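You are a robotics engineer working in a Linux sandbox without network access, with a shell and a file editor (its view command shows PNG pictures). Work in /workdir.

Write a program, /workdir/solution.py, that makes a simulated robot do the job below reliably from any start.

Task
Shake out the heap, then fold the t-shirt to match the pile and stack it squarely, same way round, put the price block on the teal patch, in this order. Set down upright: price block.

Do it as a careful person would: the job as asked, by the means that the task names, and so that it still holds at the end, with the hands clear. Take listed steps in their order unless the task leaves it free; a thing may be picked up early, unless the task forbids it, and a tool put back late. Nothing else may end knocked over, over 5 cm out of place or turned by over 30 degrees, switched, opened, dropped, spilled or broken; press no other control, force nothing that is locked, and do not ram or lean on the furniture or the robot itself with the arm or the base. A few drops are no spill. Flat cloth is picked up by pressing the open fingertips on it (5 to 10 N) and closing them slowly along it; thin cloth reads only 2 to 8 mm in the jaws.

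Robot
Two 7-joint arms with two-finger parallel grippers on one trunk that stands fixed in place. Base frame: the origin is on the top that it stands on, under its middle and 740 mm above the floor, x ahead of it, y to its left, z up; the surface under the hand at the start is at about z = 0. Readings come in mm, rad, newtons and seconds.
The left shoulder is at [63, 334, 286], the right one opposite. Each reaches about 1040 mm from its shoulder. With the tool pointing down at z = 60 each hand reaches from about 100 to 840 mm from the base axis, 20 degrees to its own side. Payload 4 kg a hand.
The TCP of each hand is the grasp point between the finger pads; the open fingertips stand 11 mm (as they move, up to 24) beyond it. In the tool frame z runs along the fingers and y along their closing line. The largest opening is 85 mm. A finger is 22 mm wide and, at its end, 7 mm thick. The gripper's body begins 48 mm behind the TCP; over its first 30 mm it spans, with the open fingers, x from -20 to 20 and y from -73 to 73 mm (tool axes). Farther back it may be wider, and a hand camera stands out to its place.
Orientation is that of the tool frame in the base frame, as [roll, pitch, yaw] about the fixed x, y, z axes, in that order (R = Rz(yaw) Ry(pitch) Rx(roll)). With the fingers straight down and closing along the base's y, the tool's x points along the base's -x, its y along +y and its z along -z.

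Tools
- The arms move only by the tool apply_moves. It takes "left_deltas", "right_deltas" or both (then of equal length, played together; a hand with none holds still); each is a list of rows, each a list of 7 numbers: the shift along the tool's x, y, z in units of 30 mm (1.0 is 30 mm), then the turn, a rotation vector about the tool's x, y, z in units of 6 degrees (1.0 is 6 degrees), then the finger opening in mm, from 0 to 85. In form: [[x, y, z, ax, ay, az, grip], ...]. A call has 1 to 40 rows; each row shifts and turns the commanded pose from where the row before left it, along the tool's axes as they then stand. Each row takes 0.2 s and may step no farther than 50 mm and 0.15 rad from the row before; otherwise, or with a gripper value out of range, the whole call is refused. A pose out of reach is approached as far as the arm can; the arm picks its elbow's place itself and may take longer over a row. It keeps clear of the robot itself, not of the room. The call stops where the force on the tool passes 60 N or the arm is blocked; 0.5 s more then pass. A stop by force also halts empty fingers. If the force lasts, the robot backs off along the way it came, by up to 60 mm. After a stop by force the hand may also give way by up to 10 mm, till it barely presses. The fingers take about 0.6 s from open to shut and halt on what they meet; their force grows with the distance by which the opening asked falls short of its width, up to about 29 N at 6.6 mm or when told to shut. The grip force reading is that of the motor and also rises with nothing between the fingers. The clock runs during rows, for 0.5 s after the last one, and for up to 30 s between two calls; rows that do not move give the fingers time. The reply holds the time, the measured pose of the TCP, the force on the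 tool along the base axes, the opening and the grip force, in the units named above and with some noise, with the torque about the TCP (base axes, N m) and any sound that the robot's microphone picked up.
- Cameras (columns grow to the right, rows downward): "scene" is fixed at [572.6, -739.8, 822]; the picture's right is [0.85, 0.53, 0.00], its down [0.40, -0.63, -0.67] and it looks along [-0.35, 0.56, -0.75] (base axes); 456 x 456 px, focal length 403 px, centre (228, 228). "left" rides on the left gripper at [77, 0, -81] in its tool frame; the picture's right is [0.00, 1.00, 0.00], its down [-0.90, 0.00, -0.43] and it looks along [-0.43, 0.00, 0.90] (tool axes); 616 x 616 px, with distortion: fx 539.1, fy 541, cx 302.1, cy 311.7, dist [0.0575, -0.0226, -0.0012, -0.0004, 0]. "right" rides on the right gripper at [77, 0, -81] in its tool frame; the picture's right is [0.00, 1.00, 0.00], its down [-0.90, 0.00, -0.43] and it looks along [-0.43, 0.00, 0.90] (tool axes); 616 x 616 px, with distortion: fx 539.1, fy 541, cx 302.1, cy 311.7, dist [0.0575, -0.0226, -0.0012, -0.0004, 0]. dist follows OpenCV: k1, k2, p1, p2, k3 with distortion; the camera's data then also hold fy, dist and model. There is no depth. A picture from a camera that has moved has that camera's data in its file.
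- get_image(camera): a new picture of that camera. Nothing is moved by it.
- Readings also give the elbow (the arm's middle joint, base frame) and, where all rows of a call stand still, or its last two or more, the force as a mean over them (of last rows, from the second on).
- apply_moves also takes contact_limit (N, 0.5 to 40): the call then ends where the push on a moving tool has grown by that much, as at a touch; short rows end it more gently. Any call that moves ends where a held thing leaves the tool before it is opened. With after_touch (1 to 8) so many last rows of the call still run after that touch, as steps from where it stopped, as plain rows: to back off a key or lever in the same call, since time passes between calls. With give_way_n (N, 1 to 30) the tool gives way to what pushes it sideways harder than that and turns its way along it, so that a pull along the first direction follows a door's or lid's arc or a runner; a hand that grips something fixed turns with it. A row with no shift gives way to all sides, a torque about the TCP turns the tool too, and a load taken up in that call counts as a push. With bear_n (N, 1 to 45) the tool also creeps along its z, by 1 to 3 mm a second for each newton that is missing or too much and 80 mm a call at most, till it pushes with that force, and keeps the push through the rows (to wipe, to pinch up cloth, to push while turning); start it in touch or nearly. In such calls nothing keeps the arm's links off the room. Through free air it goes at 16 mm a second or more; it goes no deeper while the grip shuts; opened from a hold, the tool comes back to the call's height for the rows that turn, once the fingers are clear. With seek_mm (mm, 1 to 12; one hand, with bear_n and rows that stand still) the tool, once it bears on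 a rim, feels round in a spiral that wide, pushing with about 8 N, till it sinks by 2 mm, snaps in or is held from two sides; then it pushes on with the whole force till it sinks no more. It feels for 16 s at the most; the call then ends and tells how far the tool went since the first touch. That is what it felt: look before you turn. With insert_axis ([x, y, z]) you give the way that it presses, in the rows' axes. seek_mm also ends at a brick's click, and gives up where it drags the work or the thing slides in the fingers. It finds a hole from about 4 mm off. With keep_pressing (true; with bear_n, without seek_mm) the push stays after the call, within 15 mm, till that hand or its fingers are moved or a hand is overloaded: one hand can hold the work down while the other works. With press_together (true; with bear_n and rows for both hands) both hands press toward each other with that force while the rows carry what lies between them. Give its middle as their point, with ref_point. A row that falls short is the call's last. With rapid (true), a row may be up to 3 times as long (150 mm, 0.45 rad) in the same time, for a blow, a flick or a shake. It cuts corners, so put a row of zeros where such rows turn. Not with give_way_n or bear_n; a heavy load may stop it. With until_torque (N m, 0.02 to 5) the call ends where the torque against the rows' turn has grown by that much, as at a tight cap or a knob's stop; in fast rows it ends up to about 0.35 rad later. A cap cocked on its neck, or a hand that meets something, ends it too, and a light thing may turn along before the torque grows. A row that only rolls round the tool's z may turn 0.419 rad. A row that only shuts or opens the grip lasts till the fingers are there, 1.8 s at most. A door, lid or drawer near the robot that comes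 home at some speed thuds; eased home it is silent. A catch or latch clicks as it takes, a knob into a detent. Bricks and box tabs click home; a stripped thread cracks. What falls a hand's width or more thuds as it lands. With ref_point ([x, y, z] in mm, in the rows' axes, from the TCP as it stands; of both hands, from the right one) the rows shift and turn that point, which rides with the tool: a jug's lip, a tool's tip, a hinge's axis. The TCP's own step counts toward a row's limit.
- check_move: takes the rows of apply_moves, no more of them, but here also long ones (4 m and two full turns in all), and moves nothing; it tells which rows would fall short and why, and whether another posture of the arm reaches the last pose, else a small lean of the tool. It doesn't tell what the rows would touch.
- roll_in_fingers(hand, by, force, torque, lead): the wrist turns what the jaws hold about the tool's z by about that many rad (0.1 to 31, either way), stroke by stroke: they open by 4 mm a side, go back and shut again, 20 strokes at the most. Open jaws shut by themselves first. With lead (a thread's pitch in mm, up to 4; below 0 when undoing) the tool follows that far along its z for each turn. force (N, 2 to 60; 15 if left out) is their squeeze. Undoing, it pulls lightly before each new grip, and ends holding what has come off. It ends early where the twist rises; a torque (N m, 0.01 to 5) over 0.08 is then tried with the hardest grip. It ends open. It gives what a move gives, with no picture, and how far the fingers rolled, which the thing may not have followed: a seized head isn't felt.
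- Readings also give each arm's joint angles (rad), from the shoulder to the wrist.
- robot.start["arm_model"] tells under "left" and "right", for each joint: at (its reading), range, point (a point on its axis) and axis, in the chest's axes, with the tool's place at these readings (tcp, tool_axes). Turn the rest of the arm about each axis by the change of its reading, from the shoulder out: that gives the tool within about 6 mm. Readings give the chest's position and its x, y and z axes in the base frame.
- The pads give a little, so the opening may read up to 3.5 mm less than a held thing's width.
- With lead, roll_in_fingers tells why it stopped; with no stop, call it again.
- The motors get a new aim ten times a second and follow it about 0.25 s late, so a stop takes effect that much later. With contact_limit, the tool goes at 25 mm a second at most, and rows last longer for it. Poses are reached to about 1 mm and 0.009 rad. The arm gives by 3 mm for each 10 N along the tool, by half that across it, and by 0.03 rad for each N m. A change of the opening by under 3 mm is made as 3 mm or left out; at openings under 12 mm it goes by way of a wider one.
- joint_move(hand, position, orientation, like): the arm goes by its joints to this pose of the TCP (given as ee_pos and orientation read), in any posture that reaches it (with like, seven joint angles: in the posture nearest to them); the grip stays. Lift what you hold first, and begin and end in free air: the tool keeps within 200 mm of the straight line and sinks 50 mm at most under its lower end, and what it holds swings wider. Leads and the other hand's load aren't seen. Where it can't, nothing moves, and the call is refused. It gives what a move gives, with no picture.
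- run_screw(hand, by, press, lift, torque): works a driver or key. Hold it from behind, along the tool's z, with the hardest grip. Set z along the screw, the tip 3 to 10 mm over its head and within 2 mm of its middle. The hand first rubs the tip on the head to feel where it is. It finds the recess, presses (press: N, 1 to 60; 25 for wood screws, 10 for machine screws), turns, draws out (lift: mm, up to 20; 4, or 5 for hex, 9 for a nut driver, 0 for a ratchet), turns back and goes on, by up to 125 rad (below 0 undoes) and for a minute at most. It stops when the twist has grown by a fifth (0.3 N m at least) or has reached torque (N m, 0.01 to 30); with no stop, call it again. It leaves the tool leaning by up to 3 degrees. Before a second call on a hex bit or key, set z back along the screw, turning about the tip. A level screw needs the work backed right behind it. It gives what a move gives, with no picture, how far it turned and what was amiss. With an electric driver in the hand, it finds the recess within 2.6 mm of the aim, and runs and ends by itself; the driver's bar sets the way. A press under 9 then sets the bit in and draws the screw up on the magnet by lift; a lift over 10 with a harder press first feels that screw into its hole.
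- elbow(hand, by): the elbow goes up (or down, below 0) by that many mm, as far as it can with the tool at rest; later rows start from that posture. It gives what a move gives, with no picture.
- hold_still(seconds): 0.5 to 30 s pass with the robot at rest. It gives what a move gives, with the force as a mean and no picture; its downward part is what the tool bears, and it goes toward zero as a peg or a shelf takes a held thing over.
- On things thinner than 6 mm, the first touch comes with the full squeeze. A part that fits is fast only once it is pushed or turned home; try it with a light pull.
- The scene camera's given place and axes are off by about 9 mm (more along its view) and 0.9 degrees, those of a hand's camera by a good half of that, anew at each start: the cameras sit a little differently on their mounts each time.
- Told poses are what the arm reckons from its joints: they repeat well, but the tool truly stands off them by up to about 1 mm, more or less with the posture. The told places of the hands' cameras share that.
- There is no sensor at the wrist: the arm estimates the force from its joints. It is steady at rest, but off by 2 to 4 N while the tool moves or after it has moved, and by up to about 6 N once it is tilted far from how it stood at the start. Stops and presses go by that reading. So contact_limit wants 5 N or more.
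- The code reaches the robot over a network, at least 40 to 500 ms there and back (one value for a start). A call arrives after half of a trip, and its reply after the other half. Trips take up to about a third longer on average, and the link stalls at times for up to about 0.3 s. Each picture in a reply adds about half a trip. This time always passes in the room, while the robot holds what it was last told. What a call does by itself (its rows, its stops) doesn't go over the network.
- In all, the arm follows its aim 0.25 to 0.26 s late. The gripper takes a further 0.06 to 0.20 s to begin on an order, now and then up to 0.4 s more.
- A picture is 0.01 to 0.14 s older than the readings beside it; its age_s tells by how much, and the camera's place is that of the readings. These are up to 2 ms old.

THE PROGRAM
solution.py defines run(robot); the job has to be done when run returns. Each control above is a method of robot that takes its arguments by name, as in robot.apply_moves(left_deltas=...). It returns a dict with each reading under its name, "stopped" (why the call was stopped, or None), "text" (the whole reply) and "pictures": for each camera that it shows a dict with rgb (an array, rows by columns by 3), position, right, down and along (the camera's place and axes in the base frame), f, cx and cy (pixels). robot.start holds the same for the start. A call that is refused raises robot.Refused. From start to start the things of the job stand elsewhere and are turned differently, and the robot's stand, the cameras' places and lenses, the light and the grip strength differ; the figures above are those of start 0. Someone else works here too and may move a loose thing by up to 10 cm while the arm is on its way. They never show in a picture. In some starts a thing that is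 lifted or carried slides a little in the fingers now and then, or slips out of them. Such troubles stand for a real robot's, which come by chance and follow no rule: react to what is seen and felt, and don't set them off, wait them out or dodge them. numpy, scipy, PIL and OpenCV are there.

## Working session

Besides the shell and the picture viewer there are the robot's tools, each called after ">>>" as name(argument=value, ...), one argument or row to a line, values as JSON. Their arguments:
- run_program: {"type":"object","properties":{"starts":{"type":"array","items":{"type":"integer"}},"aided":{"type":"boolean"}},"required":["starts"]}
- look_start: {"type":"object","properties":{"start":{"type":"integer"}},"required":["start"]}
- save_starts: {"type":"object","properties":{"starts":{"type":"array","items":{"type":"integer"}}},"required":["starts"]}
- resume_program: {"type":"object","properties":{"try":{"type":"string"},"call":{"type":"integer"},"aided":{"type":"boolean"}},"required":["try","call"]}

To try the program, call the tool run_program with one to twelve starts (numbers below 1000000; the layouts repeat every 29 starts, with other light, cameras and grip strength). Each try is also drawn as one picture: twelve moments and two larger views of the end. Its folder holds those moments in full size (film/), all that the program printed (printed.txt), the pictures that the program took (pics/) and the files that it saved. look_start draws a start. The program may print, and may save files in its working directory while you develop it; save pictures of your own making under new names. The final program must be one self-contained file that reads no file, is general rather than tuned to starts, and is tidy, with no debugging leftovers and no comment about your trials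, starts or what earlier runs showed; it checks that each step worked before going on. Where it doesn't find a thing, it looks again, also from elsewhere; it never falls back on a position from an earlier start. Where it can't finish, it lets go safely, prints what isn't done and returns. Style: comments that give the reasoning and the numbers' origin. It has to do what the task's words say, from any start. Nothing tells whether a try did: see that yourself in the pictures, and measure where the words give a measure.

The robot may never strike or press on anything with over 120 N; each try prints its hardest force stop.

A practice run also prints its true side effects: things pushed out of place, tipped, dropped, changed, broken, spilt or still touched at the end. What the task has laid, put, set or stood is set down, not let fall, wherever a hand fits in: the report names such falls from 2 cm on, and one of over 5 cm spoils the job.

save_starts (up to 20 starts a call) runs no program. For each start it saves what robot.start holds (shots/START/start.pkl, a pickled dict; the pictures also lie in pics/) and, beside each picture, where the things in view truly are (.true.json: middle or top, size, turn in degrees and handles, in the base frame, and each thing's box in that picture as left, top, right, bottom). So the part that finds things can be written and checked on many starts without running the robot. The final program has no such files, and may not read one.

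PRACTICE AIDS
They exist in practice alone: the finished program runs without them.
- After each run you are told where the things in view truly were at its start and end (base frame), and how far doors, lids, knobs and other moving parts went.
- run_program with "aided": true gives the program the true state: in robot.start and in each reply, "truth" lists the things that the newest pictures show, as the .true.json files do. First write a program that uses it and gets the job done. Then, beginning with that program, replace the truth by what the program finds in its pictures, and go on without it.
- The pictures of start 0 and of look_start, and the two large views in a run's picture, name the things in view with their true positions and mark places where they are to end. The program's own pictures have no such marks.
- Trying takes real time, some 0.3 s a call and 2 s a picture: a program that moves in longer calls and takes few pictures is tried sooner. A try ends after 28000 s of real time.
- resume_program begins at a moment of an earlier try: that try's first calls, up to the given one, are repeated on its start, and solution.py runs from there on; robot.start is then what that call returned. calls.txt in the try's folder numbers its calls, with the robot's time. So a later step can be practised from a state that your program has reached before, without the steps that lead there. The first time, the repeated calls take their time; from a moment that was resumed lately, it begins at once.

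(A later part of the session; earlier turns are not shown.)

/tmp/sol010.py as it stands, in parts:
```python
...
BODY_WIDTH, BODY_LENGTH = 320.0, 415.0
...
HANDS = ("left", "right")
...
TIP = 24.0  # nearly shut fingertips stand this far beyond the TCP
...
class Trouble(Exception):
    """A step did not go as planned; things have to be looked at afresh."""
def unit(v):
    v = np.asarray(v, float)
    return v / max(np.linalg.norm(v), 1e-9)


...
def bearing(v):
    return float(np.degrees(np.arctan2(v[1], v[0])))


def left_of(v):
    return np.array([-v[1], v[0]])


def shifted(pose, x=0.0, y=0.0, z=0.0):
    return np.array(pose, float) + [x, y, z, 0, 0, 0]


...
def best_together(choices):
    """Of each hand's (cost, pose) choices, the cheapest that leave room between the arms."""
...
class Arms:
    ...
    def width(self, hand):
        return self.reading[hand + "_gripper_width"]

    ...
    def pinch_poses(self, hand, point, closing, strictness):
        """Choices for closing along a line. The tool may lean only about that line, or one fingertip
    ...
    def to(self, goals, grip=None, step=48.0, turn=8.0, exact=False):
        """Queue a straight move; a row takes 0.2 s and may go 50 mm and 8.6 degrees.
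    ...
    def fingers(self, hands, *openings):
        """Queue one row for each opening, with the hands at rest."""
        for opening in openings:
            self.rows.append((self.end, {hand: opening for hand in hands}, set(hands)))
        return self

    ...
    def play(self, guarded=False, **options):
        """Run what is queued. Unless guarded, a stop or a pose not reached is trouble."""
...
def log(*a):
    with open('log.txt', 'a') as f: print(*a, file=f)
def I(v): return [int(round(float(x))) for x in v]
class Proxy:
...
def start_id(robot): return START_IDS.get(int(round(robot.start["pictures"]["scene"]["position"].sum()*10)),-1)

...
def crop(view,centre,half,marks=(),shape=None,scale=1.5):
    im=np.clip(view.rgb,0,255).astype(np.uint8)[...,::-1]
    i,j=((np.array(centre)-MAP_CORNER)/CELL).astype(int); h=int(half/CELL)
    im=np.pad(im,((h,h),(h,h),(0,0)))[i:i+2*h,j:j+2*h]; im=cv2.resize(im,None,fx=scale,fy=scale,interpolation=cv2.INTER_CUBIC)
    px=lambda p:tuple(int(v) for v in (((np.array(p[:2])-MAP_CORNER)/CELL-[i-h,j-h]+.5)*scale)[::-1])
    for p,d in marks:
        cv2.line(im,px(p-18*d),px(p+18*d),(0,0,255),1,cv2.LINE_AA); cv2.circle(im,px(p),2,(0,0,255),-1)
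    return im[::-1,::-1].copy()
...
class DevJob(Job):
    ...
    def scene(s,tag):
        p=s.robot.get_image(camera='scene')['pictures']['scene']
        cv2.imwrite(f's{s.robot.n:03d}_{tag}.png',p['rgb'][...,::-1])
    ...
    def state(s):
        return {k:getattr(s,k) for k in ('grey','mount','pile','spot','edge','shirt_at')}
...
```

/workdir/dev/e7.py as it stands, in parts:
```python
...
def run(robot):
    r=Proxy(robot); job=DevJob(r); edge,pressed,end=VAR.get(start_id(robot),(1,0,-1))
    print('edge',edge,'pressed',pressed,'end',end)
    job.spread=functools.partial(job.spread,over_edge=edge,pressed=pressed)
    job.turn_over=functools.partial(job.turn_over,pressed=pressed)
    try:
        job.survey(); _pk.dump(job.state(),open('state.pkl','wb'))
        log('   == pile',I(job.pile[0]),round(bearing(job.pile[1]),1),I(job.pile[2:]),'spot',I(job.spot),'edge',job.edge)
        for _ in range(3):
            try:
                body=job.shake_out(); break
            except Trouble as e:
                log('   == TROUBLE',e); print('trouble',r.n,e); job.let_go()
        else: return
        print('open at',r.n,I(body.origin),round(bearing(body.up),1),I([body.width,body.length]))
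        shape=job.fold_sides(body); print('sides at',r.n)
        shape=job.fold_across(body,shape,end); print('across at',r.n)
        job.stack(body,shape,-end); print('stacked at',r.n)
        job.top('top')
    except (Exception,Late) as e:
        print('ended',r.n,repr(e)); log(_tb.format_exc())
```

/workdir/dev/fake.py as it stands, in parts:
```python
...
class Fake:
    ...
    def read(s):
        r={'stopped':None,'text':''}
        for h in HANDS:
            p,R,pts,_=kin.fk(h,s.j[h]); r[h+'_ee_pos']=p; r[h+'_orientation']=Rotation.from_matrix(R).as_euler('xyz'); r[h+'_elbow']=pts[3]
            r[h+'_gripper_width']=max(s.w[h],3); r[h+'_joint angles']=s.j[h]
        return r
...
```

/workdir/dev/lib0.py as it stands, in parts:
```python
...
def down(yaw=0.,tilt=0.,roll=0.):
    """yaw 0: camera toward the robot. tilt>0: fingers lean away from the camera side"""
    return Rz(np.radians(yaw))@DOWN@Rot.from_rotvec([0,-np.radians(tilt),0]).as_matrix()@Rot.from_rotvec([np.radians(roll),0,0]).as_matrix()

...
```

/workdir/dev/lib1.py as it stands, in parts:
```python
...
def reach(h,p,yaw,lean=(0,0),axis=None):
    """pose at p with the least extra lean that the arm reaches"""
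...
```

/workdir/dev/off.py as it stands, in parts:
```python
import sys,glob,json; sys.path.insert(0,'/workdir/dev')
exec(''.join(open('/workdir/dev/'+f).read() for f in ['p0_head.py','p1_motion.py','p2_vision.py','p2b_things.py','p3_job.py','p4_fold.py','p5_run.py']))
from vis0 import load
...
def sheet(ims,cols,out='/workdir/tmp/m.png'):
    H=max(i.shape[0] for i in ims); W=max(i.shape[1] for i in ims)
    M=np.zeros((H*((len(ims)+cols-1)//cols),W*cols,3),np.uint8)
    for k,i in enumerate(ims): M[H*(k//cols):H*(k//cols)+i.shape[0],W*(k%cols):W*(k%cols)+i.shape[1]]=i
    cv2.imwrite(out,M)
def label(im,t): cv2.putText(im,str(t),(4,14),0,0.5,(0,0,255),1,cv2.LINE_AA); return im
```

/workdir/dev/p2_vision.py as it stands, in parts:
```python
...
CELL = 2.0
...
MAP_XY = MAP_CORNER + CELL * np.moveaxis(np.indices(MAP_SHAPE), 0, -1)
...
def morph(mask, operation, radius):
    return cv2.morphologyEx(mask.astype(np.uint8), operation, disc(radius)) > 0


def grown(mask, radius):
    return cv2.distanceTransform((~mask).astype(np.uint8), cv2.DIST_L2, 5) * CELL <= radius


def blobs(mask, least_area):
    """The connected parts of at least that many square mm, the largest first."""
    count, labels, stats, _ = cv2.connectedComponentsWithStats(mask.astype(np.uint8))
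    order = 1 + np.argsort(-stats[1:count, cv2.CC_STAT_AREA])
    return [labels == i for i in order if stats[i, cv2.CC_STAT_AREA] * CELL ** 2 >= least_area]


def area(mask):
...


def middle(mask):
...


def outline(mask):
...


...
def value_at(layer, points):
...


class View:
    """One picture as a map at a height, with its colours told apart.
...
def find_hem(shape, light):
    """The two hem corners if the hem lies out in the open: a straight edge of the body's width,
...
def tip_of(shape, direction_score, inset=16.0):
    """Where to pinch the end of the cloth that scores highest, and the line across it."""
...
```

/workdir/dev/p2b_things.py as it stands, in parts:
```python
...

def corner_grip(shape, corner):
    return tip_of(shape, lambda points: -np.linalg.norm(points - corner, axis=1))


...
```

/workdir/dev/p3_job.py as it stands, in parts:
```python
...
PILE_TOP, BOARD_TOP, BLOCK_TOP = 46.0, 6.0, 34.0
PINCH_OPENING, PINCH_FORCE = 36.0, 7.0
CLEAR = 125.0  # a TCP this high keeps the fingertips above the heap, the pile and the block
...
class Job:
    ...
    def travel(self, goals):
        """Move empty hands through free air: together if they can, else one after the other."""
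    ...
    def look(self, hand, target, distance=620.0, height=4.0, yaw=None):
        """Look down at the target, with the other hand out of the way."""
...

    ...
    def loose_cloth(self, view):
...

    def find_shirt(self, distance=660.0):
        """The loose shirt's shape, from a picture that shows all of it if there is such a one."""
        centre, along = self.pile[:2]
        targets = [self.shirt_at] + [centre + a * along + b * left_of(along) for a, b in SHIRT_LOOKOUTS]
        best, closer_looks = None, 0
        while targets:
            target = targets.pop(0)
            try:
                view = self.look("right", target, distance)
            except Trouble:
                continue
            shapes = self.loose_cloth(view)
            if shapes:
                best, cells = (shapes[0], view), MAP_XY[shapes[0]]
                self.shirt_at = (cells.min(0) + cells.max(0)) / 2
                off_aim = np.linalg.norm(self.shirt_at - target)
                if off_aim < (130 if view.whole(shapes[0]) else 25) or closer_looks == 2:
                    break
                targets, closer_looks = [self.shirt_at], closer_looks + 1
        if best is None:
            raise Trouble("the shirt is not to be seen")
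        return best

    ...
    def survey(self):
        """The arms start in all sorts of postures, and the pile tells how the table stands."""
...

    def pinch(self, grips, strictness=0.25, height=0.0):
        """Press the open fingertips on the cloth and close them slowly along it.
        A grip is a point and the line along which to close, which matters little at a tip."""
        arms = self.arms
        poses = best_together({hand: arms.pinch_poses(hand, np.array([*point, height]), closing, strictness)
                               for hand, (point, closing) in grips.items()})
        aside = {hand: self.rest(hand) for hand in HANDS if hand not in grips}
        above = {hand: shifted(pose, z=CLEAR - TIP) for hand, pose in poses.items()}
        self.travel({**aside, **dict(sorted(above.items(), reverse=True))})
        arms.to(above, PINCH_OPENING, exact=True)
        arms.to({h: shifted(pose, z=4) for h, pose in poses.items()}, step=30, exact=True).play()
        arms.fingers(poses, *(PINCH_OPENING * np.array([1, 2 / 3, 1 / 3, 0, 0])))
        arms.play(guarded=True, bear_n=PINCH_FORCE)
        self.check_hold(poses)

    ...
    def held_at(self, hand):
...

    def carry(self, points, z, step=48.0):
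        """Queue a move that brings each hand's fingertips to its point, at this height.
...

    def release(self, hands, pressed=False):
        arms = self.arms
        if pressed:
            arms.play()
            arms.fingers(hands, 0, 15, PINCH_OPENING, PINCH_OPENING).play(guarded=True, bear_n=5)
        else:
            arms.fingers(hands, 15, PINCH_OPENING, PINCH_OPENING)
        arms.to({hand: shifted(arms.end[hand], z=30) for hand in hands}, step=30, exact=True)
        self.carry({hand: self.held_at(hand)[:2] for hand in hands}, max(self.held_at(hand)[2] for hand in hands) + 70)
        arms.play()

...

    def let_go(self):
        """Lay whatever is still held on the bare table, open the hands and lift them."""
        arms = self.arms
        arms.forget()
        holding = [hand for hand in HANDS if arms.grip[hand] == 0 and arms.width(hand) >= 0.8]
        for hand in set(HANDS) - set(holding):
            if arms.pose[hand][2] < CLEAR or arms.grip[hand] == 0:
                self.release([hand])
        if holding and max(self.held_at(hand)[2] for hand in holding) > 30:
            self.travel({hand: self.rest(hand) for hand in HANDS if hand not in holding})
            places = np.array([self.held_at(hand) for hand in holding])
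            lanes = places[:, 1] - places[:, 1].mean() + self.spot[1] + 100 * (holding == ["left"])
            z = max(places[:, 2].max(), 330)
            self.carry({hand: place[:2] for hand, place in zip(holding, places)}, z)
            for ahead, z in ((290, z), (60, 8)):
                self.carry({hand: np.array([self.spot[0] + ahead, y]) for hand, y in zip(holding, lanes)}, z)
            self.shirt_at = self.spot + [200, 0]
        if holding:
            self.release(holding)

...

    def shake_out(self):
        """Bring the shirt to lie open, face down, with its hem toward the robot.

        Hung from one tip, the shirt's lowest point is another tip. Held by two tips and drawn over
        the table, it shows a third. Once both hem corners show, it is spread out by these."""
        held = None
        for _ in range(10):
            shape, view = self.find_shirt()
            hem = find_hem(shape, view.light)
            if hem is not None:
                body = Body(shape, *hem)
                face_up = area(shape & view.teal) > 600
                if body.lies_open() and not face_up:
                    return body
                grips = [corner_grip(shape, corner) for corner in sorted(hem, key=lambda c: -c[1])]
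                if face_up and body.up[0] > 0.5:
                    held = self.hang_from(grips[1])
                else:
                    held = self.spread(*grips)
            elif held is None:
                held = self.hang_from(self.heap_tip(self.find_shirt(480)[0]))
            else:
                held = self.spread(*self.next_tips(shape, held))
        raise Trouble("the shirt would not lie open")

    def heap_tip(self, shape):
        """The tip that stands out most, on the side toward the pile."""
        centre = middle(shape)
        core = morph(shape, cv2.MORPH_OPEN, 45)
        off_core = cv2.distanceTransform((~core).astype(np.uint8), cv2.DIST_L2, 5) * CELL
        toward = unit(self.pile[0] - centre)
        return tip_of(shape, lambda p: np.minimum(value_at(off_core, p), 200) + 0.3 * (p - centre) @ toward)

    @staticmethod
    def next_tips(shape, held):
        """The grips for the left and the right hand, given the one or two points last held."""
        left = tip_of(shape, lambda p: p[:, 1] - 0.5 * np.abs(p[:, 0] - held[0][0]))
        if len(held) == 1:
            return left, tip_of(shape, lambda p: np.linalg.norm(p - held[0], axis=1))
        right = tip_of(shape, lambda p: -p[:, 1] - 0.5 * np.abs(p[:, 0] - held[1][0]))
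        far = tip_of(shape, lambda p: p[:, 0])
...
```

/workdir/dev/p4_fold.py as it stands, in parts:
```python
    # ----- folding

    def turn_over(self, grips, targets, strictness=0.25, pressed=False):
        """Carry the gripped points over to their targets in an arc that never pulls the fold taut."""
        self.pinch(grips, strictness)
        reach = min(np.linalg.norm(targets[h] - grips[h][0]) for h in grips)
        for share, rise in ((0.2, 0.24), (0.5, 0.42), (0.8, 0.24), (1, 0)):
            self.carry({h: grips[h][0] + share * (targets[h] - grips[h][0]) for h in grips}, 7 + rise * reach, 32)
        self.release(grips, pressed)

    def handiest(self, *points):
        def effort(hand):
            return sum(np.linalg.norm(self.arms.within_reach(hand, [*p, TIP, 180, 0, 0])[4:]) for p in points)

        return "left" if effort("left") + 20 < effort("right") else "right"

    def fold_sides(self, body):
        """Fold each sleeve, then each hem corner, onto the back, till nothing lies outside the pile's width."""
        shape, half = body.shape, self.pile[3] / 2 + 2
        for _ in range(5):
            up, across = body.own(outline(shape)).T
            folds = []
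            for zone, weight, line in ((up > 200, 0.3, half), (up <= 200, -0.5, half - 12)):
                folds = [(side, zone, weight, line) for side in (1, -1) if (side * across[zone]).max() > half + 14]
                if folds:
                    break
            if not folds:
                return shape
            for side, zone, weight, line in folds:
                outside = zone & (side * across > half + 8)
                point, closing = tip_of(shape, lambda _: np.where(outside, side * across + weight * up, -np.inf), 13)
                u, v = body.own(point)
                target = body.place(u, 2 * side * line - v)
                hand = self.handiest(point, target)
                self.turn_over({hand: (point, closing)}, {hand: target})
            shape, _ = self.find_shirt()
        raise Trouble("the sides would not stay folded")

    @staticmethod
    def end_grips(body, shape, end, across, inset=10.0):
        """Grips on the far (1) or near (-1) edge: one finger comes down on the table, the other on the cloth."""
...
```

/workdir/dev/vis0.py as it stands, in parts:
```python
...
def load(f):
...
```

View /workdir/tmp/m.png

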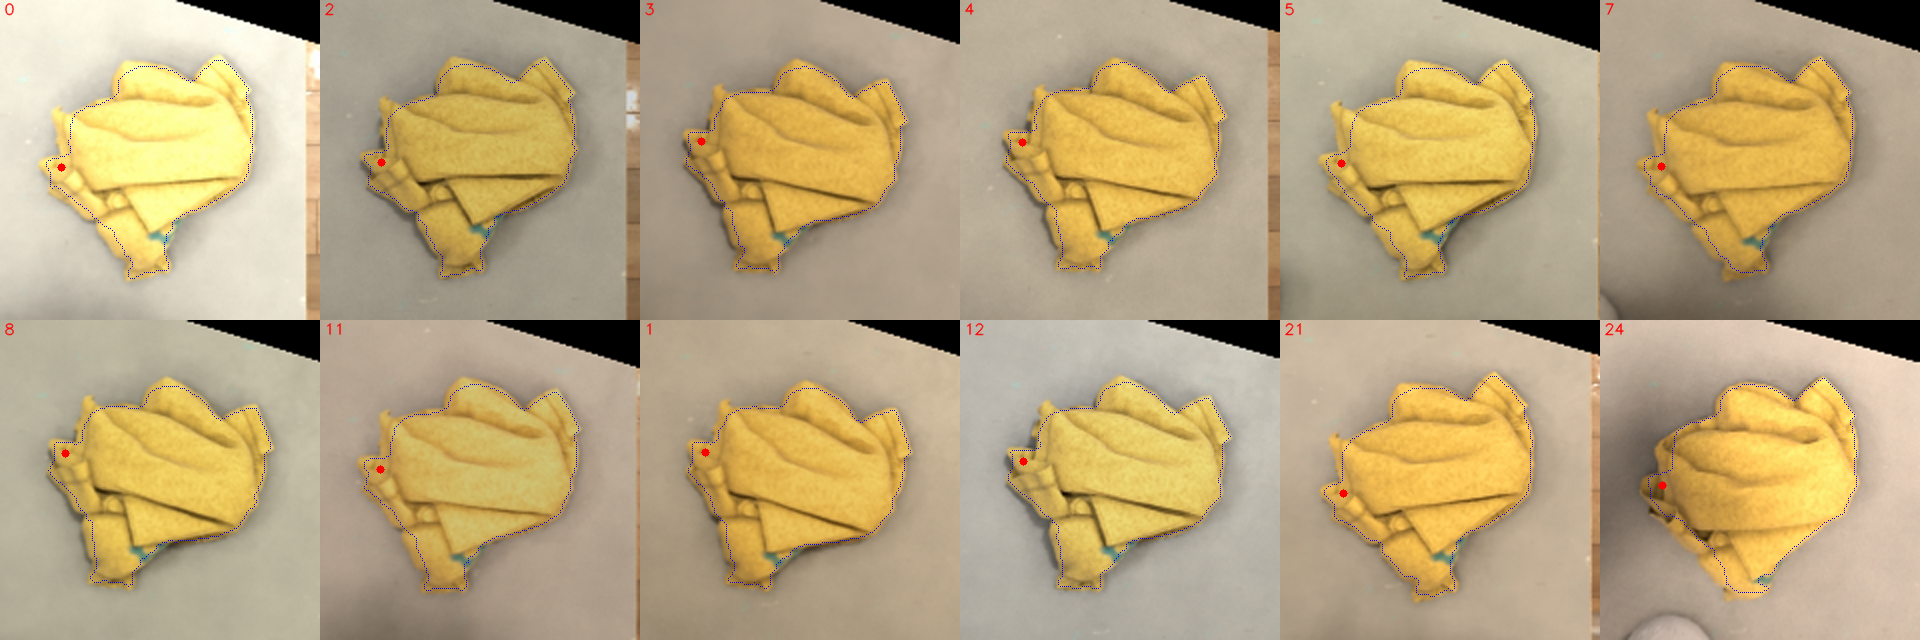

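```bash
cd /workdir/dev; mkdir -p old; cp p*.py old/; python3 - <<'E'
s=open('p2_vision.py').read()
s=s.replace("""    return cv2.distanceTransform((~mask).astype(np.uint8), cv2.DIST_L2, 5) * CELL <= radius""",
"""    return distance_to(mask) <= radius""")
s=s.replace("def grown(mask, radius):","""def distance_to(mask):
    return np.minimum(cv2.distanceTransform((~mask).astype(np.uint8), cv2.DIST_L2, 5), 1000) * CELL


def grown(mask, radius):""")
open('p2_vision.py','w').write(s)

s=open('p2b_things.py').read()
s=s[:s.index('def corner_grip')]+'''def furthest(shape, direction, among=lambda points: True):
    """The point of the outline that lies furthest in a direction."""
    points = outline(shape)
    return points[np.argmax(np.where(among(points), points @ direction, -np.inf))]


class Body:
    """The spread shirt's own axes: up from the middle of the hem, and across to the left."""

    def __init__(self, shape, a, b):
        self.shape, self.width = shape, 0.0
        self.origin, self.up = (a + b) / 2, unit(left_of(b - a))
        for _ in range(2):  # the hem's corners may be curled, so go by the straight sides
            up, across = self.own(outline(shape)).T
            side, hem = (up > 50) & (up < 220) & (np.abs(across) > 100), (up < 50) & (np.abs(across) < 110)
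            if min((side & (across > 0)).sum(), (side & (across < 0)).sum(), hem.sum()) < 30:
                break
            slope, left, right = np.linalg.lstsq(np.c_[up, across > 0, across < 0][side], across[side], rcond=None)[0]
            self.origin, self.width = self.place(np.median(up[hem]), (left + right) / 2), left - right
            self.up = unit(self.up + slope * left_of(self.up))
        up, across = self.own(outline(shape)).T
        self.length = up[np.abs(across) < 100].max(initial=0)
        self.collar = self._collar()

    def _collar(self):
        """How far across the collar lies: the hull bridges its dip from one neck point to the other."""
        hull = self.own(cv2.convexHull(outline(self.shape).astype(np.float32))[:, 0])
        hull = hull[hull[:, 0] > self.length - 30]
        spans = [(a, b) for a, b in zip(hull, np.roll(hull, 1, 0)) if 75 < abs(a[1] - b[1]) < 130]
        if not spans:
            return None
        a, b = max(spans, key=lambda span: span[0][0] + span[1][0])
        return (a[1] + b[1]) / 2

    def own(self, points):
        return (points - self.origin) @ np.array([self.up, left_of(self.up)]).T

    def place(self, up, across):
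        return self.origin + up * self.up + across * left_of(self.up)

    def corner(self, shape, side):
        """The hem's corner on the left (1) or right (-1)."""
        return furthest(shape, side * left_of(self.up) - self.up, lambda points: self.own(points)[:, 0] < 130)

    def is_whole(self):
        return (0.8 < self.width / BODY_WIDTH < 1.1 and self.length > 0.87 * BODY_LENGTH
                and area(self.shape) > 0.75 * BODY_WIDTH * BODY_LENGTH)

    def lies_open(self):
        return (self.up[0] > 0.97 and self.width > 0.94 * BODY_WIDTH and self.length > 0.94 * BODY_LENGTH
                and area(self.shape) > 0.93 * BODY_WIDTH * BODY_LENGTH)
'''
open('p2b_things.py','w').write(s)

s=open('p3_job.py').read()
s=s.replace("""                view = self.look("right", target, distance)
            except Trouble:
                continue
            shapes""","""                view = self.look("right", target + [0.09 * distance, 0], distance)  # the picture ends sooner ahead
            except Trouble:
                continue
            shapes""")
s=s.replace("def pinch(self, grips, strictness=0.25, height=0.0):","def pinch(self, grips, strictness=0.25, height=0.0, opening=PINCH_OPENING):")
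s=s.replace("arms.to(above, PINCH_OPENING, exact=True)","arms.to(above, opening, exact=True)")
s=s.replace("*(PINCH_OPENING * np.array([1, 2 / 3, 1 / 3, 0, 0]))","*np.linspace(opening, 0, int(round(opening / 12)) + 1), 0")
old=s[s.index('    def release('):s.index('    def let_go')]
new='''    def release(self, hands, onward=None):
        """Let go and lift the hands. Given a way onward, the fingers first wipe the pinched edge flat."""
        arms = self.arms
        if onward is not None and self.style == "P":
            arms.play()
            arms.fingers(hands, 0, 15, PINCH_OPENING, PINCH_OPENING).play(guarded=True, bear_n=5)
        elif onward is not None:
            arms.fingers(hands, 14, 14, 14)
            arms.to({hand: shifted(arms.end[hand], *(36 * onward)) for hand in hands}, step=12, exact=True)
        else:
            arms.fingers(hands, 15, PINCH_OPENING, PINCH_OPENING)
        arms.to({hand: shifted(arms.end[hand], z=30) for hand in hands}, PINCH_OPENING, step=15, exact=True)
        self.carry({hand: self.held_at(hand)[:2] for hand in hands}, max(self.held_at(hand)[2] for hand in hands) + 70)
        arms.play()

    def shake(self, hands):
        """Toward the robot and back, since the arms are near the end of their reach."""
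        arms = self.arms
        rest = {hand: arms.end[hand] for hand in hands}
        for swing in (-80, 0) * 3:
            arms.to({hand: shifted(pose, x=swing) for hand, pose in rest.items()}, step=140, turn=20, exact=True)
        arms.play(guarded=True, rapid=True)
        self.check_hold(hands)

'''
s=s.replace(old,new)
s=s[:s.index('    def shake_out')]+'''    def shake_out(self):
        """Bring the shirt to lie open, face down, with its hem toward the robot.

        Hung from one tip, the shirt's lowest point is the tip diagonally opposite. Held by these two
        and drawn over the table, it shows a third. Held by two neighbouring tips it shows the hem,
        and by the hem's corners it is spread out."""
        held, misses = [], 0
        for _ in range(16):
            shape, view = self.find_shirt()
            body = self.find_body(shape, view, held)
            misses = misses + 1 if body is None else 0
            if body is not None:
                face_up = area(shape & view.teal) > 600
                if body.lies_open() and not face_up:
                    return body
                held = self.spread_body(body, face_up)
            elif not held or misses > 6:
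                held, misses = self.hang_from(self.heap_tip()), 1
            else:
                held = self.spread(*self.next_tips(shape, held, crosswise=misses % 2 == 1))
        raise Trouble("the shirt would not lie open")

    @staticmethod
    def find_body(shape, view, held):
        hem = find_hem(shape, view.light)
        if hem is not None:
            return Body(shape, *hem)
        if len(held) == 2 and abs(np.linalg.norm(held[0] - held[1]) - 0.87 * BODY_WIDTH) < 45:
            body = Body(shape, *held)  # a rolled hem is hard to see, but the hands have just laid it
            return body if body.is_whole() else None
        return None

    def spread_body(self, body, face_up):
        """Take the hem's corners so that the shirt comes to lie face down."""
        shape = body.shape
        # With the hem far and the shoulders flopped over the print, one can only try.
        face_up = face_up or (body.up[0] < -0.5 and not body.is_whole())
        sides = (-1, 1) if face_up else (1, -1)
        grips = [(body.corner(shape, side) + 10 * body.up - 17 * side * left_of(body.up), body.up) for side in sides]
        if grips[0][0][1] > grips[1][0][1] - 120:
            return self.spread(*grips, hem=True)
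        # The arms would cross. Held by one side first, the shirt comes to lie sideways.
        outward = sides[1] * left_of(body.up)
        sleeve = tip_of(shape, lambda p: np.where(body.own(p)[:, 0] > 200, p @ (outward + 0.3 * body.up), -np.inf))
        return self.spread(grips[1], sleeve)

    def heap_tip(self):
        """The tip that stands out most, on the side toward the pile. Raised folds seem to shift
        between two views, and so drop out of what the views have in common."""
        toward = unit(self.pile[0] - self.shirt_at)
        aside = self.look("right", self.shirt_at + 130 * toward, 660)
        shape, _ = self.find_shirt(480)
        for other in self.loose_cloth(aside)[:1]:
            common = blobs(shape & (other | ~aside.seen), 0.7 * area(shape))
            shape = common[0] if common else shape
        off_core = np.minimum(distance_to(morph(shape, cv2.MORPH_OPEN, 45)), 200)
        return tip_of(shape, lambda p: value_at(off_core, p) + 0.8 * p @ toward)

    @staticmethod
    def next_tips(shape, held, crosswise):
        """The grips for the left and the right hand, given the one or two points last held."""
        left = tip_of(shape, lambda p: p[:, 1] - 0.5 * np.abs(p[:, 0] - held[0][0]))
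        if len(held) == 1:
            return left, tip_of(shape, lambda p: np.linalg.norm(p - held[0], axis=1))
        right = tip_of(shape, lambda p: -p[:, 1] - 0.5 * np.abs(p[:, 0] - held[1][0]))
        x, y = (held[0] + held[1]) / 2
        far_left, far_right = (tip_of(shape, lambda p: p[:, 0] + side * 0.6 * p[:, 1]) for side in (1, -1))
        if not crosswise and min(far_left[0][0], far_right[0][0]) > x + 180 and far_left[0][1] - far_right[0][1] > 190:
            return far_left, far_right
        far = tip_of(shape, lambda p: p[:, 0] + 0.35 * np.abs(p[:, 1] - y))
        if far[0][1] < y:
            return (left, far) if crosswise else (far, right)
        return (far, right) if crosswise else (left, far)

    def hang_from(self, grip):
        """Shake the shirt by one tip and lay it out to the left, that tip first."""
        self.pinch({"right": grip})
        end = self.spot + [190, 220]
        start = end - [0, 560]
        self.carry({"right": 0.7 * grip[0] + 0.3 * start}, 180)
        self.carry({"right": start + [40, 0]}, 520)
        self.arms.play()
        self.shake(["right"])
        for back, z in ((330, 240), (120, 60), (0, 5)):
            self.carry({"right": end - [0, back]}, z)
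        self.release(["right"])
        self.shirt_at = self.spot + [190, 0]
        return [end]

    def spread(self, left, right, hem=False):
        """Shake the shirt between both hands and draw it over the table's edge toward the robot,
        which smooths it."""
        self.pinch({"left": left, "right": right}, 0.8 if hem else 0.25)
        centre, half = (left[0] + right[0]) / 2, (left[0] - right[0]) / 2
        half *= 1 - (1 if hem else 6) / np.linalg.norm(half)  # pinches across a tip take up some cloth
        self.carry({"left": centre + half, "right": centre - half}, 100)

        def line(x):
            return {hand: np.array([x, self.spot[1] + side * np.linalg.norm(half)]) for hand, side in zip(HANDS, (1, -1))}

        x = self.spot[0] + 22
        far = min(self.edge, x + 470)
        self.carry(line(far - 100), 435)
        self.arms.play()
        self.shake(HANDS)
        if far == self.edge:
            way = (far + 60, 425), (far + 60, 110), (far - 60, 40), (x + 50, 25), (x, 5)
        else:
            way = (far - 10, 430), (far - 230, 150), (x + 60, 35), (x, 5)
        for ahead, z in way:
            self.carry(line(ahead), z)
        self.release(HANDS, np.array([-1.0, 0]) if hem else None)
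        self.shirt_at = self.spot + [210, 0]
        return list(line(x).values())
'''
open('p3_job.py','w').write(s)

open('p4_fold.py','w').write('''
    # ----- folding

    def turn_over(self, grips, targets, landing=8.0):
        """Carry the gripped edge over to its targets. A fold rolls on at the lightest pull but never
        back, so the path stays under the 45 degree slope that ends at the target."""
        self.pinch(grips, 0.8)
        ways = {hand: targets[hand] - grips[hand][0] for hand in grips}
        far = min(np.linalg.norm(way) for way in ways.values())
        top = (0.8 * far - 20) / 1.7
        for done, z in ((top, landing + 10 + 0.9 * top), (far - 12, landing + 2), (far, landing)):
            self.carry({hand: grips[hand][0] + done / far * ways[hand] for hand in grips}, z, 32)
        self.release(grips, unit(sum(ways.values())))

    def brush_out(self, body, side):
        """Rake a sleeve that has flopped onto the back outward, just above the flat cloth."""
        arms, outward = self.arms, side * left_of(body.up)
        pose = best_together({"right": arms.pinch_poses("right", np.array([*body.place(295, side * 85), 6]), body.up, 0.8)})
        self.travel({"left": self.rest("left"), "right": shifted(pose["right"], z=CLEAR - TIP)})
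        arms.to({"right": shifted(pose["right"], z=40)}, 36).to(pose, step=20)
        self.carry({"right": body.place(295, side * 250)}, 6, 25)
        self.carry({"right": body.place(295, side * 260)}, 100)
        arms.play()

    def fold_sleeve(self, body, shape, side, line):
        outward = side * left_of(body.up)
        end = furthest(shape, outward + 0.15 * body.up, lambda p: body.own(p)[:, 0] > 230)
        point = middle(shape & (np.linalg.norm(MAP_XY - (end - 18 * outward), axis=-1) < 26))
        point += outward * ((end - point) @ outward - 11)
        up, across = body.own(point)
        self.turn_over({"right": (point, outward)}, {"right": body.place(up, side * (2 * line + self.slack) - across)})

    def fold_corner(self, body, shape, side, line):
        outward = side * left_of(body.up)
        point = furthest(shape, outward - 0.5 * body.up, lambda p: body.own(p)[:, 0] < 130) - 11 * outward + 15 * body.up
        target = body.place(15, side * (2 * line + self.slack - (body.width / 2 - 11)))
        self.turn_over({"right": (point, outward)}, {"right": target})

    def fold_sides(self, body):
        """Fold each sleeve and each hem corner onto the back, to the pile's width."""
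        shape, line = body.shape, self.pile[3] / 2 + 3
        if self.brush:
            flopped = [side for side in (1, -1) if (side * body.own(outline(shape))[:, 1]).max() < 222]
            for side in flopped:
                self.brush_out(body, side)
            if flopped:
                shape, _ = self.find_shirt()
        for fold in (self.fold_corner, self.fold_sleeve) if self.hem_first else (self.fold_sleeve, self.fold_corner):
            for side in (1, -1):
                fold(body, shape, side, line - 5 * (fold == self.fold_corner))
            shape, _ = self.find_shirt()
        return shape

    @staticmethod
    def end_grips(body, shape, end, inset):
        """Grips near the corners of the far (1) or near (-1) edge."""
        up, across = body.own(outline(shape)).T
        behind = (end * up).max() - end * up
        sides = across[(behind > 35) & (behind < 70)]
        centre, half = (sides.max() + sides.min()) / 2, max(np.ptp(sides) / 2 - 24, 62)
        grips = {}
        for hand, lane in zip(HANDS, (centre + half, centre - half)):
            edge = (end * up)[np.abs(across - lane) < 6]
            if not len(edge):
                raise Trouble("the folded shirt has lost its shape")
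            grips[hand] = body.place(end * (edge.max() - inset), lane), body.up
        return grips

    def on_table(self, grips, opening):
        """The grips moved back, if need be, till the outer finger has the table under it."""
        return {hand: (point - closing * max(0, point[0] + opening / 2 - self.edge), closing)
                for hand, (point, closing) in grips.items()}

    def fold_across(self, body, shape, end):
        grips, others = self.end_grips(body, shape, end, 11), self.end_grips(body, shape, -end, 24)
        way = sum(others[hand][0] - grips[hand][0] for hand in HANDS) / 2
        moved = self.on_table(grips, PINCH_OPENING)
        self.turn_over(moved, {hand: 2 * grips[hand][0] + way - moved[hand][0] for hand in HANDS}, 12)
        return self.find_shirt()[0]

    def stack(self, body, shape, end, opening=50.0):
        grips = self.on_table(self.end_grips(body, shape, end, 17), opening)
        up = end * body.own(outline(shape))[:, 0]
        start = (grips["left"][0] + grips["right"][0]) / 2
        half = np.linalg.norm(grips["left"][0] - start)
        hanging = end * body.own(start)[0] - opening / 2 - up.min()
        centre, along, _, _ = self.pile
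        self.pinch(grips, 0.8, 4, opening)

        def line(place, forward):
            return {hand: place + side * half * left_of(forward) for hand, side in zip(HANDS, (1, -1))}

        high = PILE_TOP + hanging + 45
        self.carry(line(start - end * 0.3 * hanging * body.up, body.up), 0.6 * hanging, 32)
        self.carry(line(start - end * 0.7 * hanging * body.up, body.up), high, 32)
        last = centre + (np.ptp(up) / 2 - hanging - 6) * along
        self.carry(line(last + (hanging + 20) * along, along), high)
        self.arms.fingers(HANDS, 0, 0, 0, 0, 0).play()
        self.check_hold(HANDS)
        for ahead, z in ((hanging + 20, hanging + 12), (0.6 * hanging + 15, 0.6 * hanging), (25, 22), (0, 10)):
            self.carry(line(last + ahead * along, along), PILE_TOP + z, 25)
        self.release(HANDS, -along)
''')
E
cat > e8.py <<'E'
# style, brush, hem_first, end
VAR={0:('W',1,0,-1),2:('W',1,0,1),3:('P',1,1,1),4:('W',0,1,1),5:('P',0,0,-1),7:('W',1,1,-1),8:('P',1,0,1),11:('P',1,1,-1),1:('W',1,1,1),12:('W',0,0,-1),21:('P',0,0,1),24:('W',1,0,1)}
class DevJob2(DevJob):
    def check_hold(s,hands):
        import sys
        if sys._getframe(1).f_code.co_name=='stack': s.scene('hanging')
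        super().check_hold(hands)
    def shake(s,hands):
        Job.shake(s,hands)
        if len(hands)==2 and abs(np.linalg.norm(s.held_at('left')-s.held_at('right'))-280)<40: s.scene('shaken')
def run(robot):
    r=Proxy(robot); job=DevJob2(r); job.limit=3300; job.slack=34.
    job.style,job.brush,job.hem_first,end=v=VAR.get(start_id(robot),('W',1,0,1)); print(v)
    try:
        job.survey(); _pk.dump(job.state(),open('state.pkl','wb'))
        log('   == pile',I(job.pile[0]),round(bearing(job.pile[1]),1),I(job.pile[2:]),'spot',I(job.spot),'edge',job.edge)
        for _ in range(3):
            try:
                body=job.shake_out(); break
            except Trouble as e:
                log('   == TROUBLE',e); print('trouble',r.n,e); job.let_go()
        else: return
        print('open at',r.n,I(body.origin),round(bearing(body.up),1),I([body.width,body.length]),body.collar)
        job.limit=4500
        shape=job.fold_sides(body); print('sides at',r.n)
        shape=job.fold_across(body,shape,end); print('across at',r.n)
        job.stack(body,shape,-end); print('stacked at',r.n)
        job.top('top'); job.scene('end')
    except (Exception,Late) as e:
        print('ended',r.n,repr(e)); log(_tb.format_exc())
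E
cat > /tmp/t6.py <<'E'
exec(open('/workdir/dev/fake.py').read())
import os,warnings
# decisions of the shake-out on the pictures of run 010
ims=[]
for s,ks in ((2,[3,4,5,6]),(3,[4,5,6,9,10]),(1,[4,6]),(8,[6,7,8]),(7,[7,9,11,12,13,19]),(21,[4,5,6,9,17,20]),(5,[4,5,7,8]),(11,[4,6]),(24,[4,6]),(0,[12]),(4,[6])):
    d=f'/workdir/runs/010_start{s}/'; st=pickle.load(open(d+'state.pkl','rb'))
    job=Job.__new__(Job); job.__dict__.update(st); lg=open(d+'log.txt').read()
    for k in ks:
        p,g,_=pickle.load(open(d+f'v{k:02d}.pkl','rb')); v=View(p,g); shape=job.loose_cloth(v)[0]
        import re
        m=re.findall(r'call<release[^\n]* L\[(-?\d+), (-?\d+),[^\n]* R\[(-?\d+), (-?\d+),',lg[:lg.index(f'== v{k:02d}')])
        held=[np.array(m[-1][:2],float),np.array(m[-1][2:],float)] if k>3 else [job.spot+[190,220]]
        body=job.find_body(shape,v,held); job.spread=lambda l,r,hem=False:(l,r,hem)
        if body is not None:
            fu=area(shape&v.teal)>600; l,r,hem=job.spread_body(body,fu); t=f'{"OPEN" if body.lies_open() and not fu else "hem" if hem else "side"} {body.width:.0f} {body.length:.0f} {body.collar and round(body.collar)}'; marks=[(l[0],(255,0,0)),(r[0],(0,0,255))]
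        else:
            l,r=job.next_tips(shape,held,True); marks=[(l[0],(255,0,0)),(r[0],(0,0,255))]; t='tips'
            l,r=job.next_tips(shape,held,False); marks+=[(l[0]+[6,0],(255,255,0)),(r[0]+[6,0],(255,0,255))]
        ims.append(label(cv2.resize(crop(v,middle(shape),310,marks,None,1),(240,240),interpolation=cv2.INTER_AREA),f'{s}/{k} {t}'))
sheet(ims,8)
E
cd ..; python3 /tmp/t6.py
```

```text
(no output)
```

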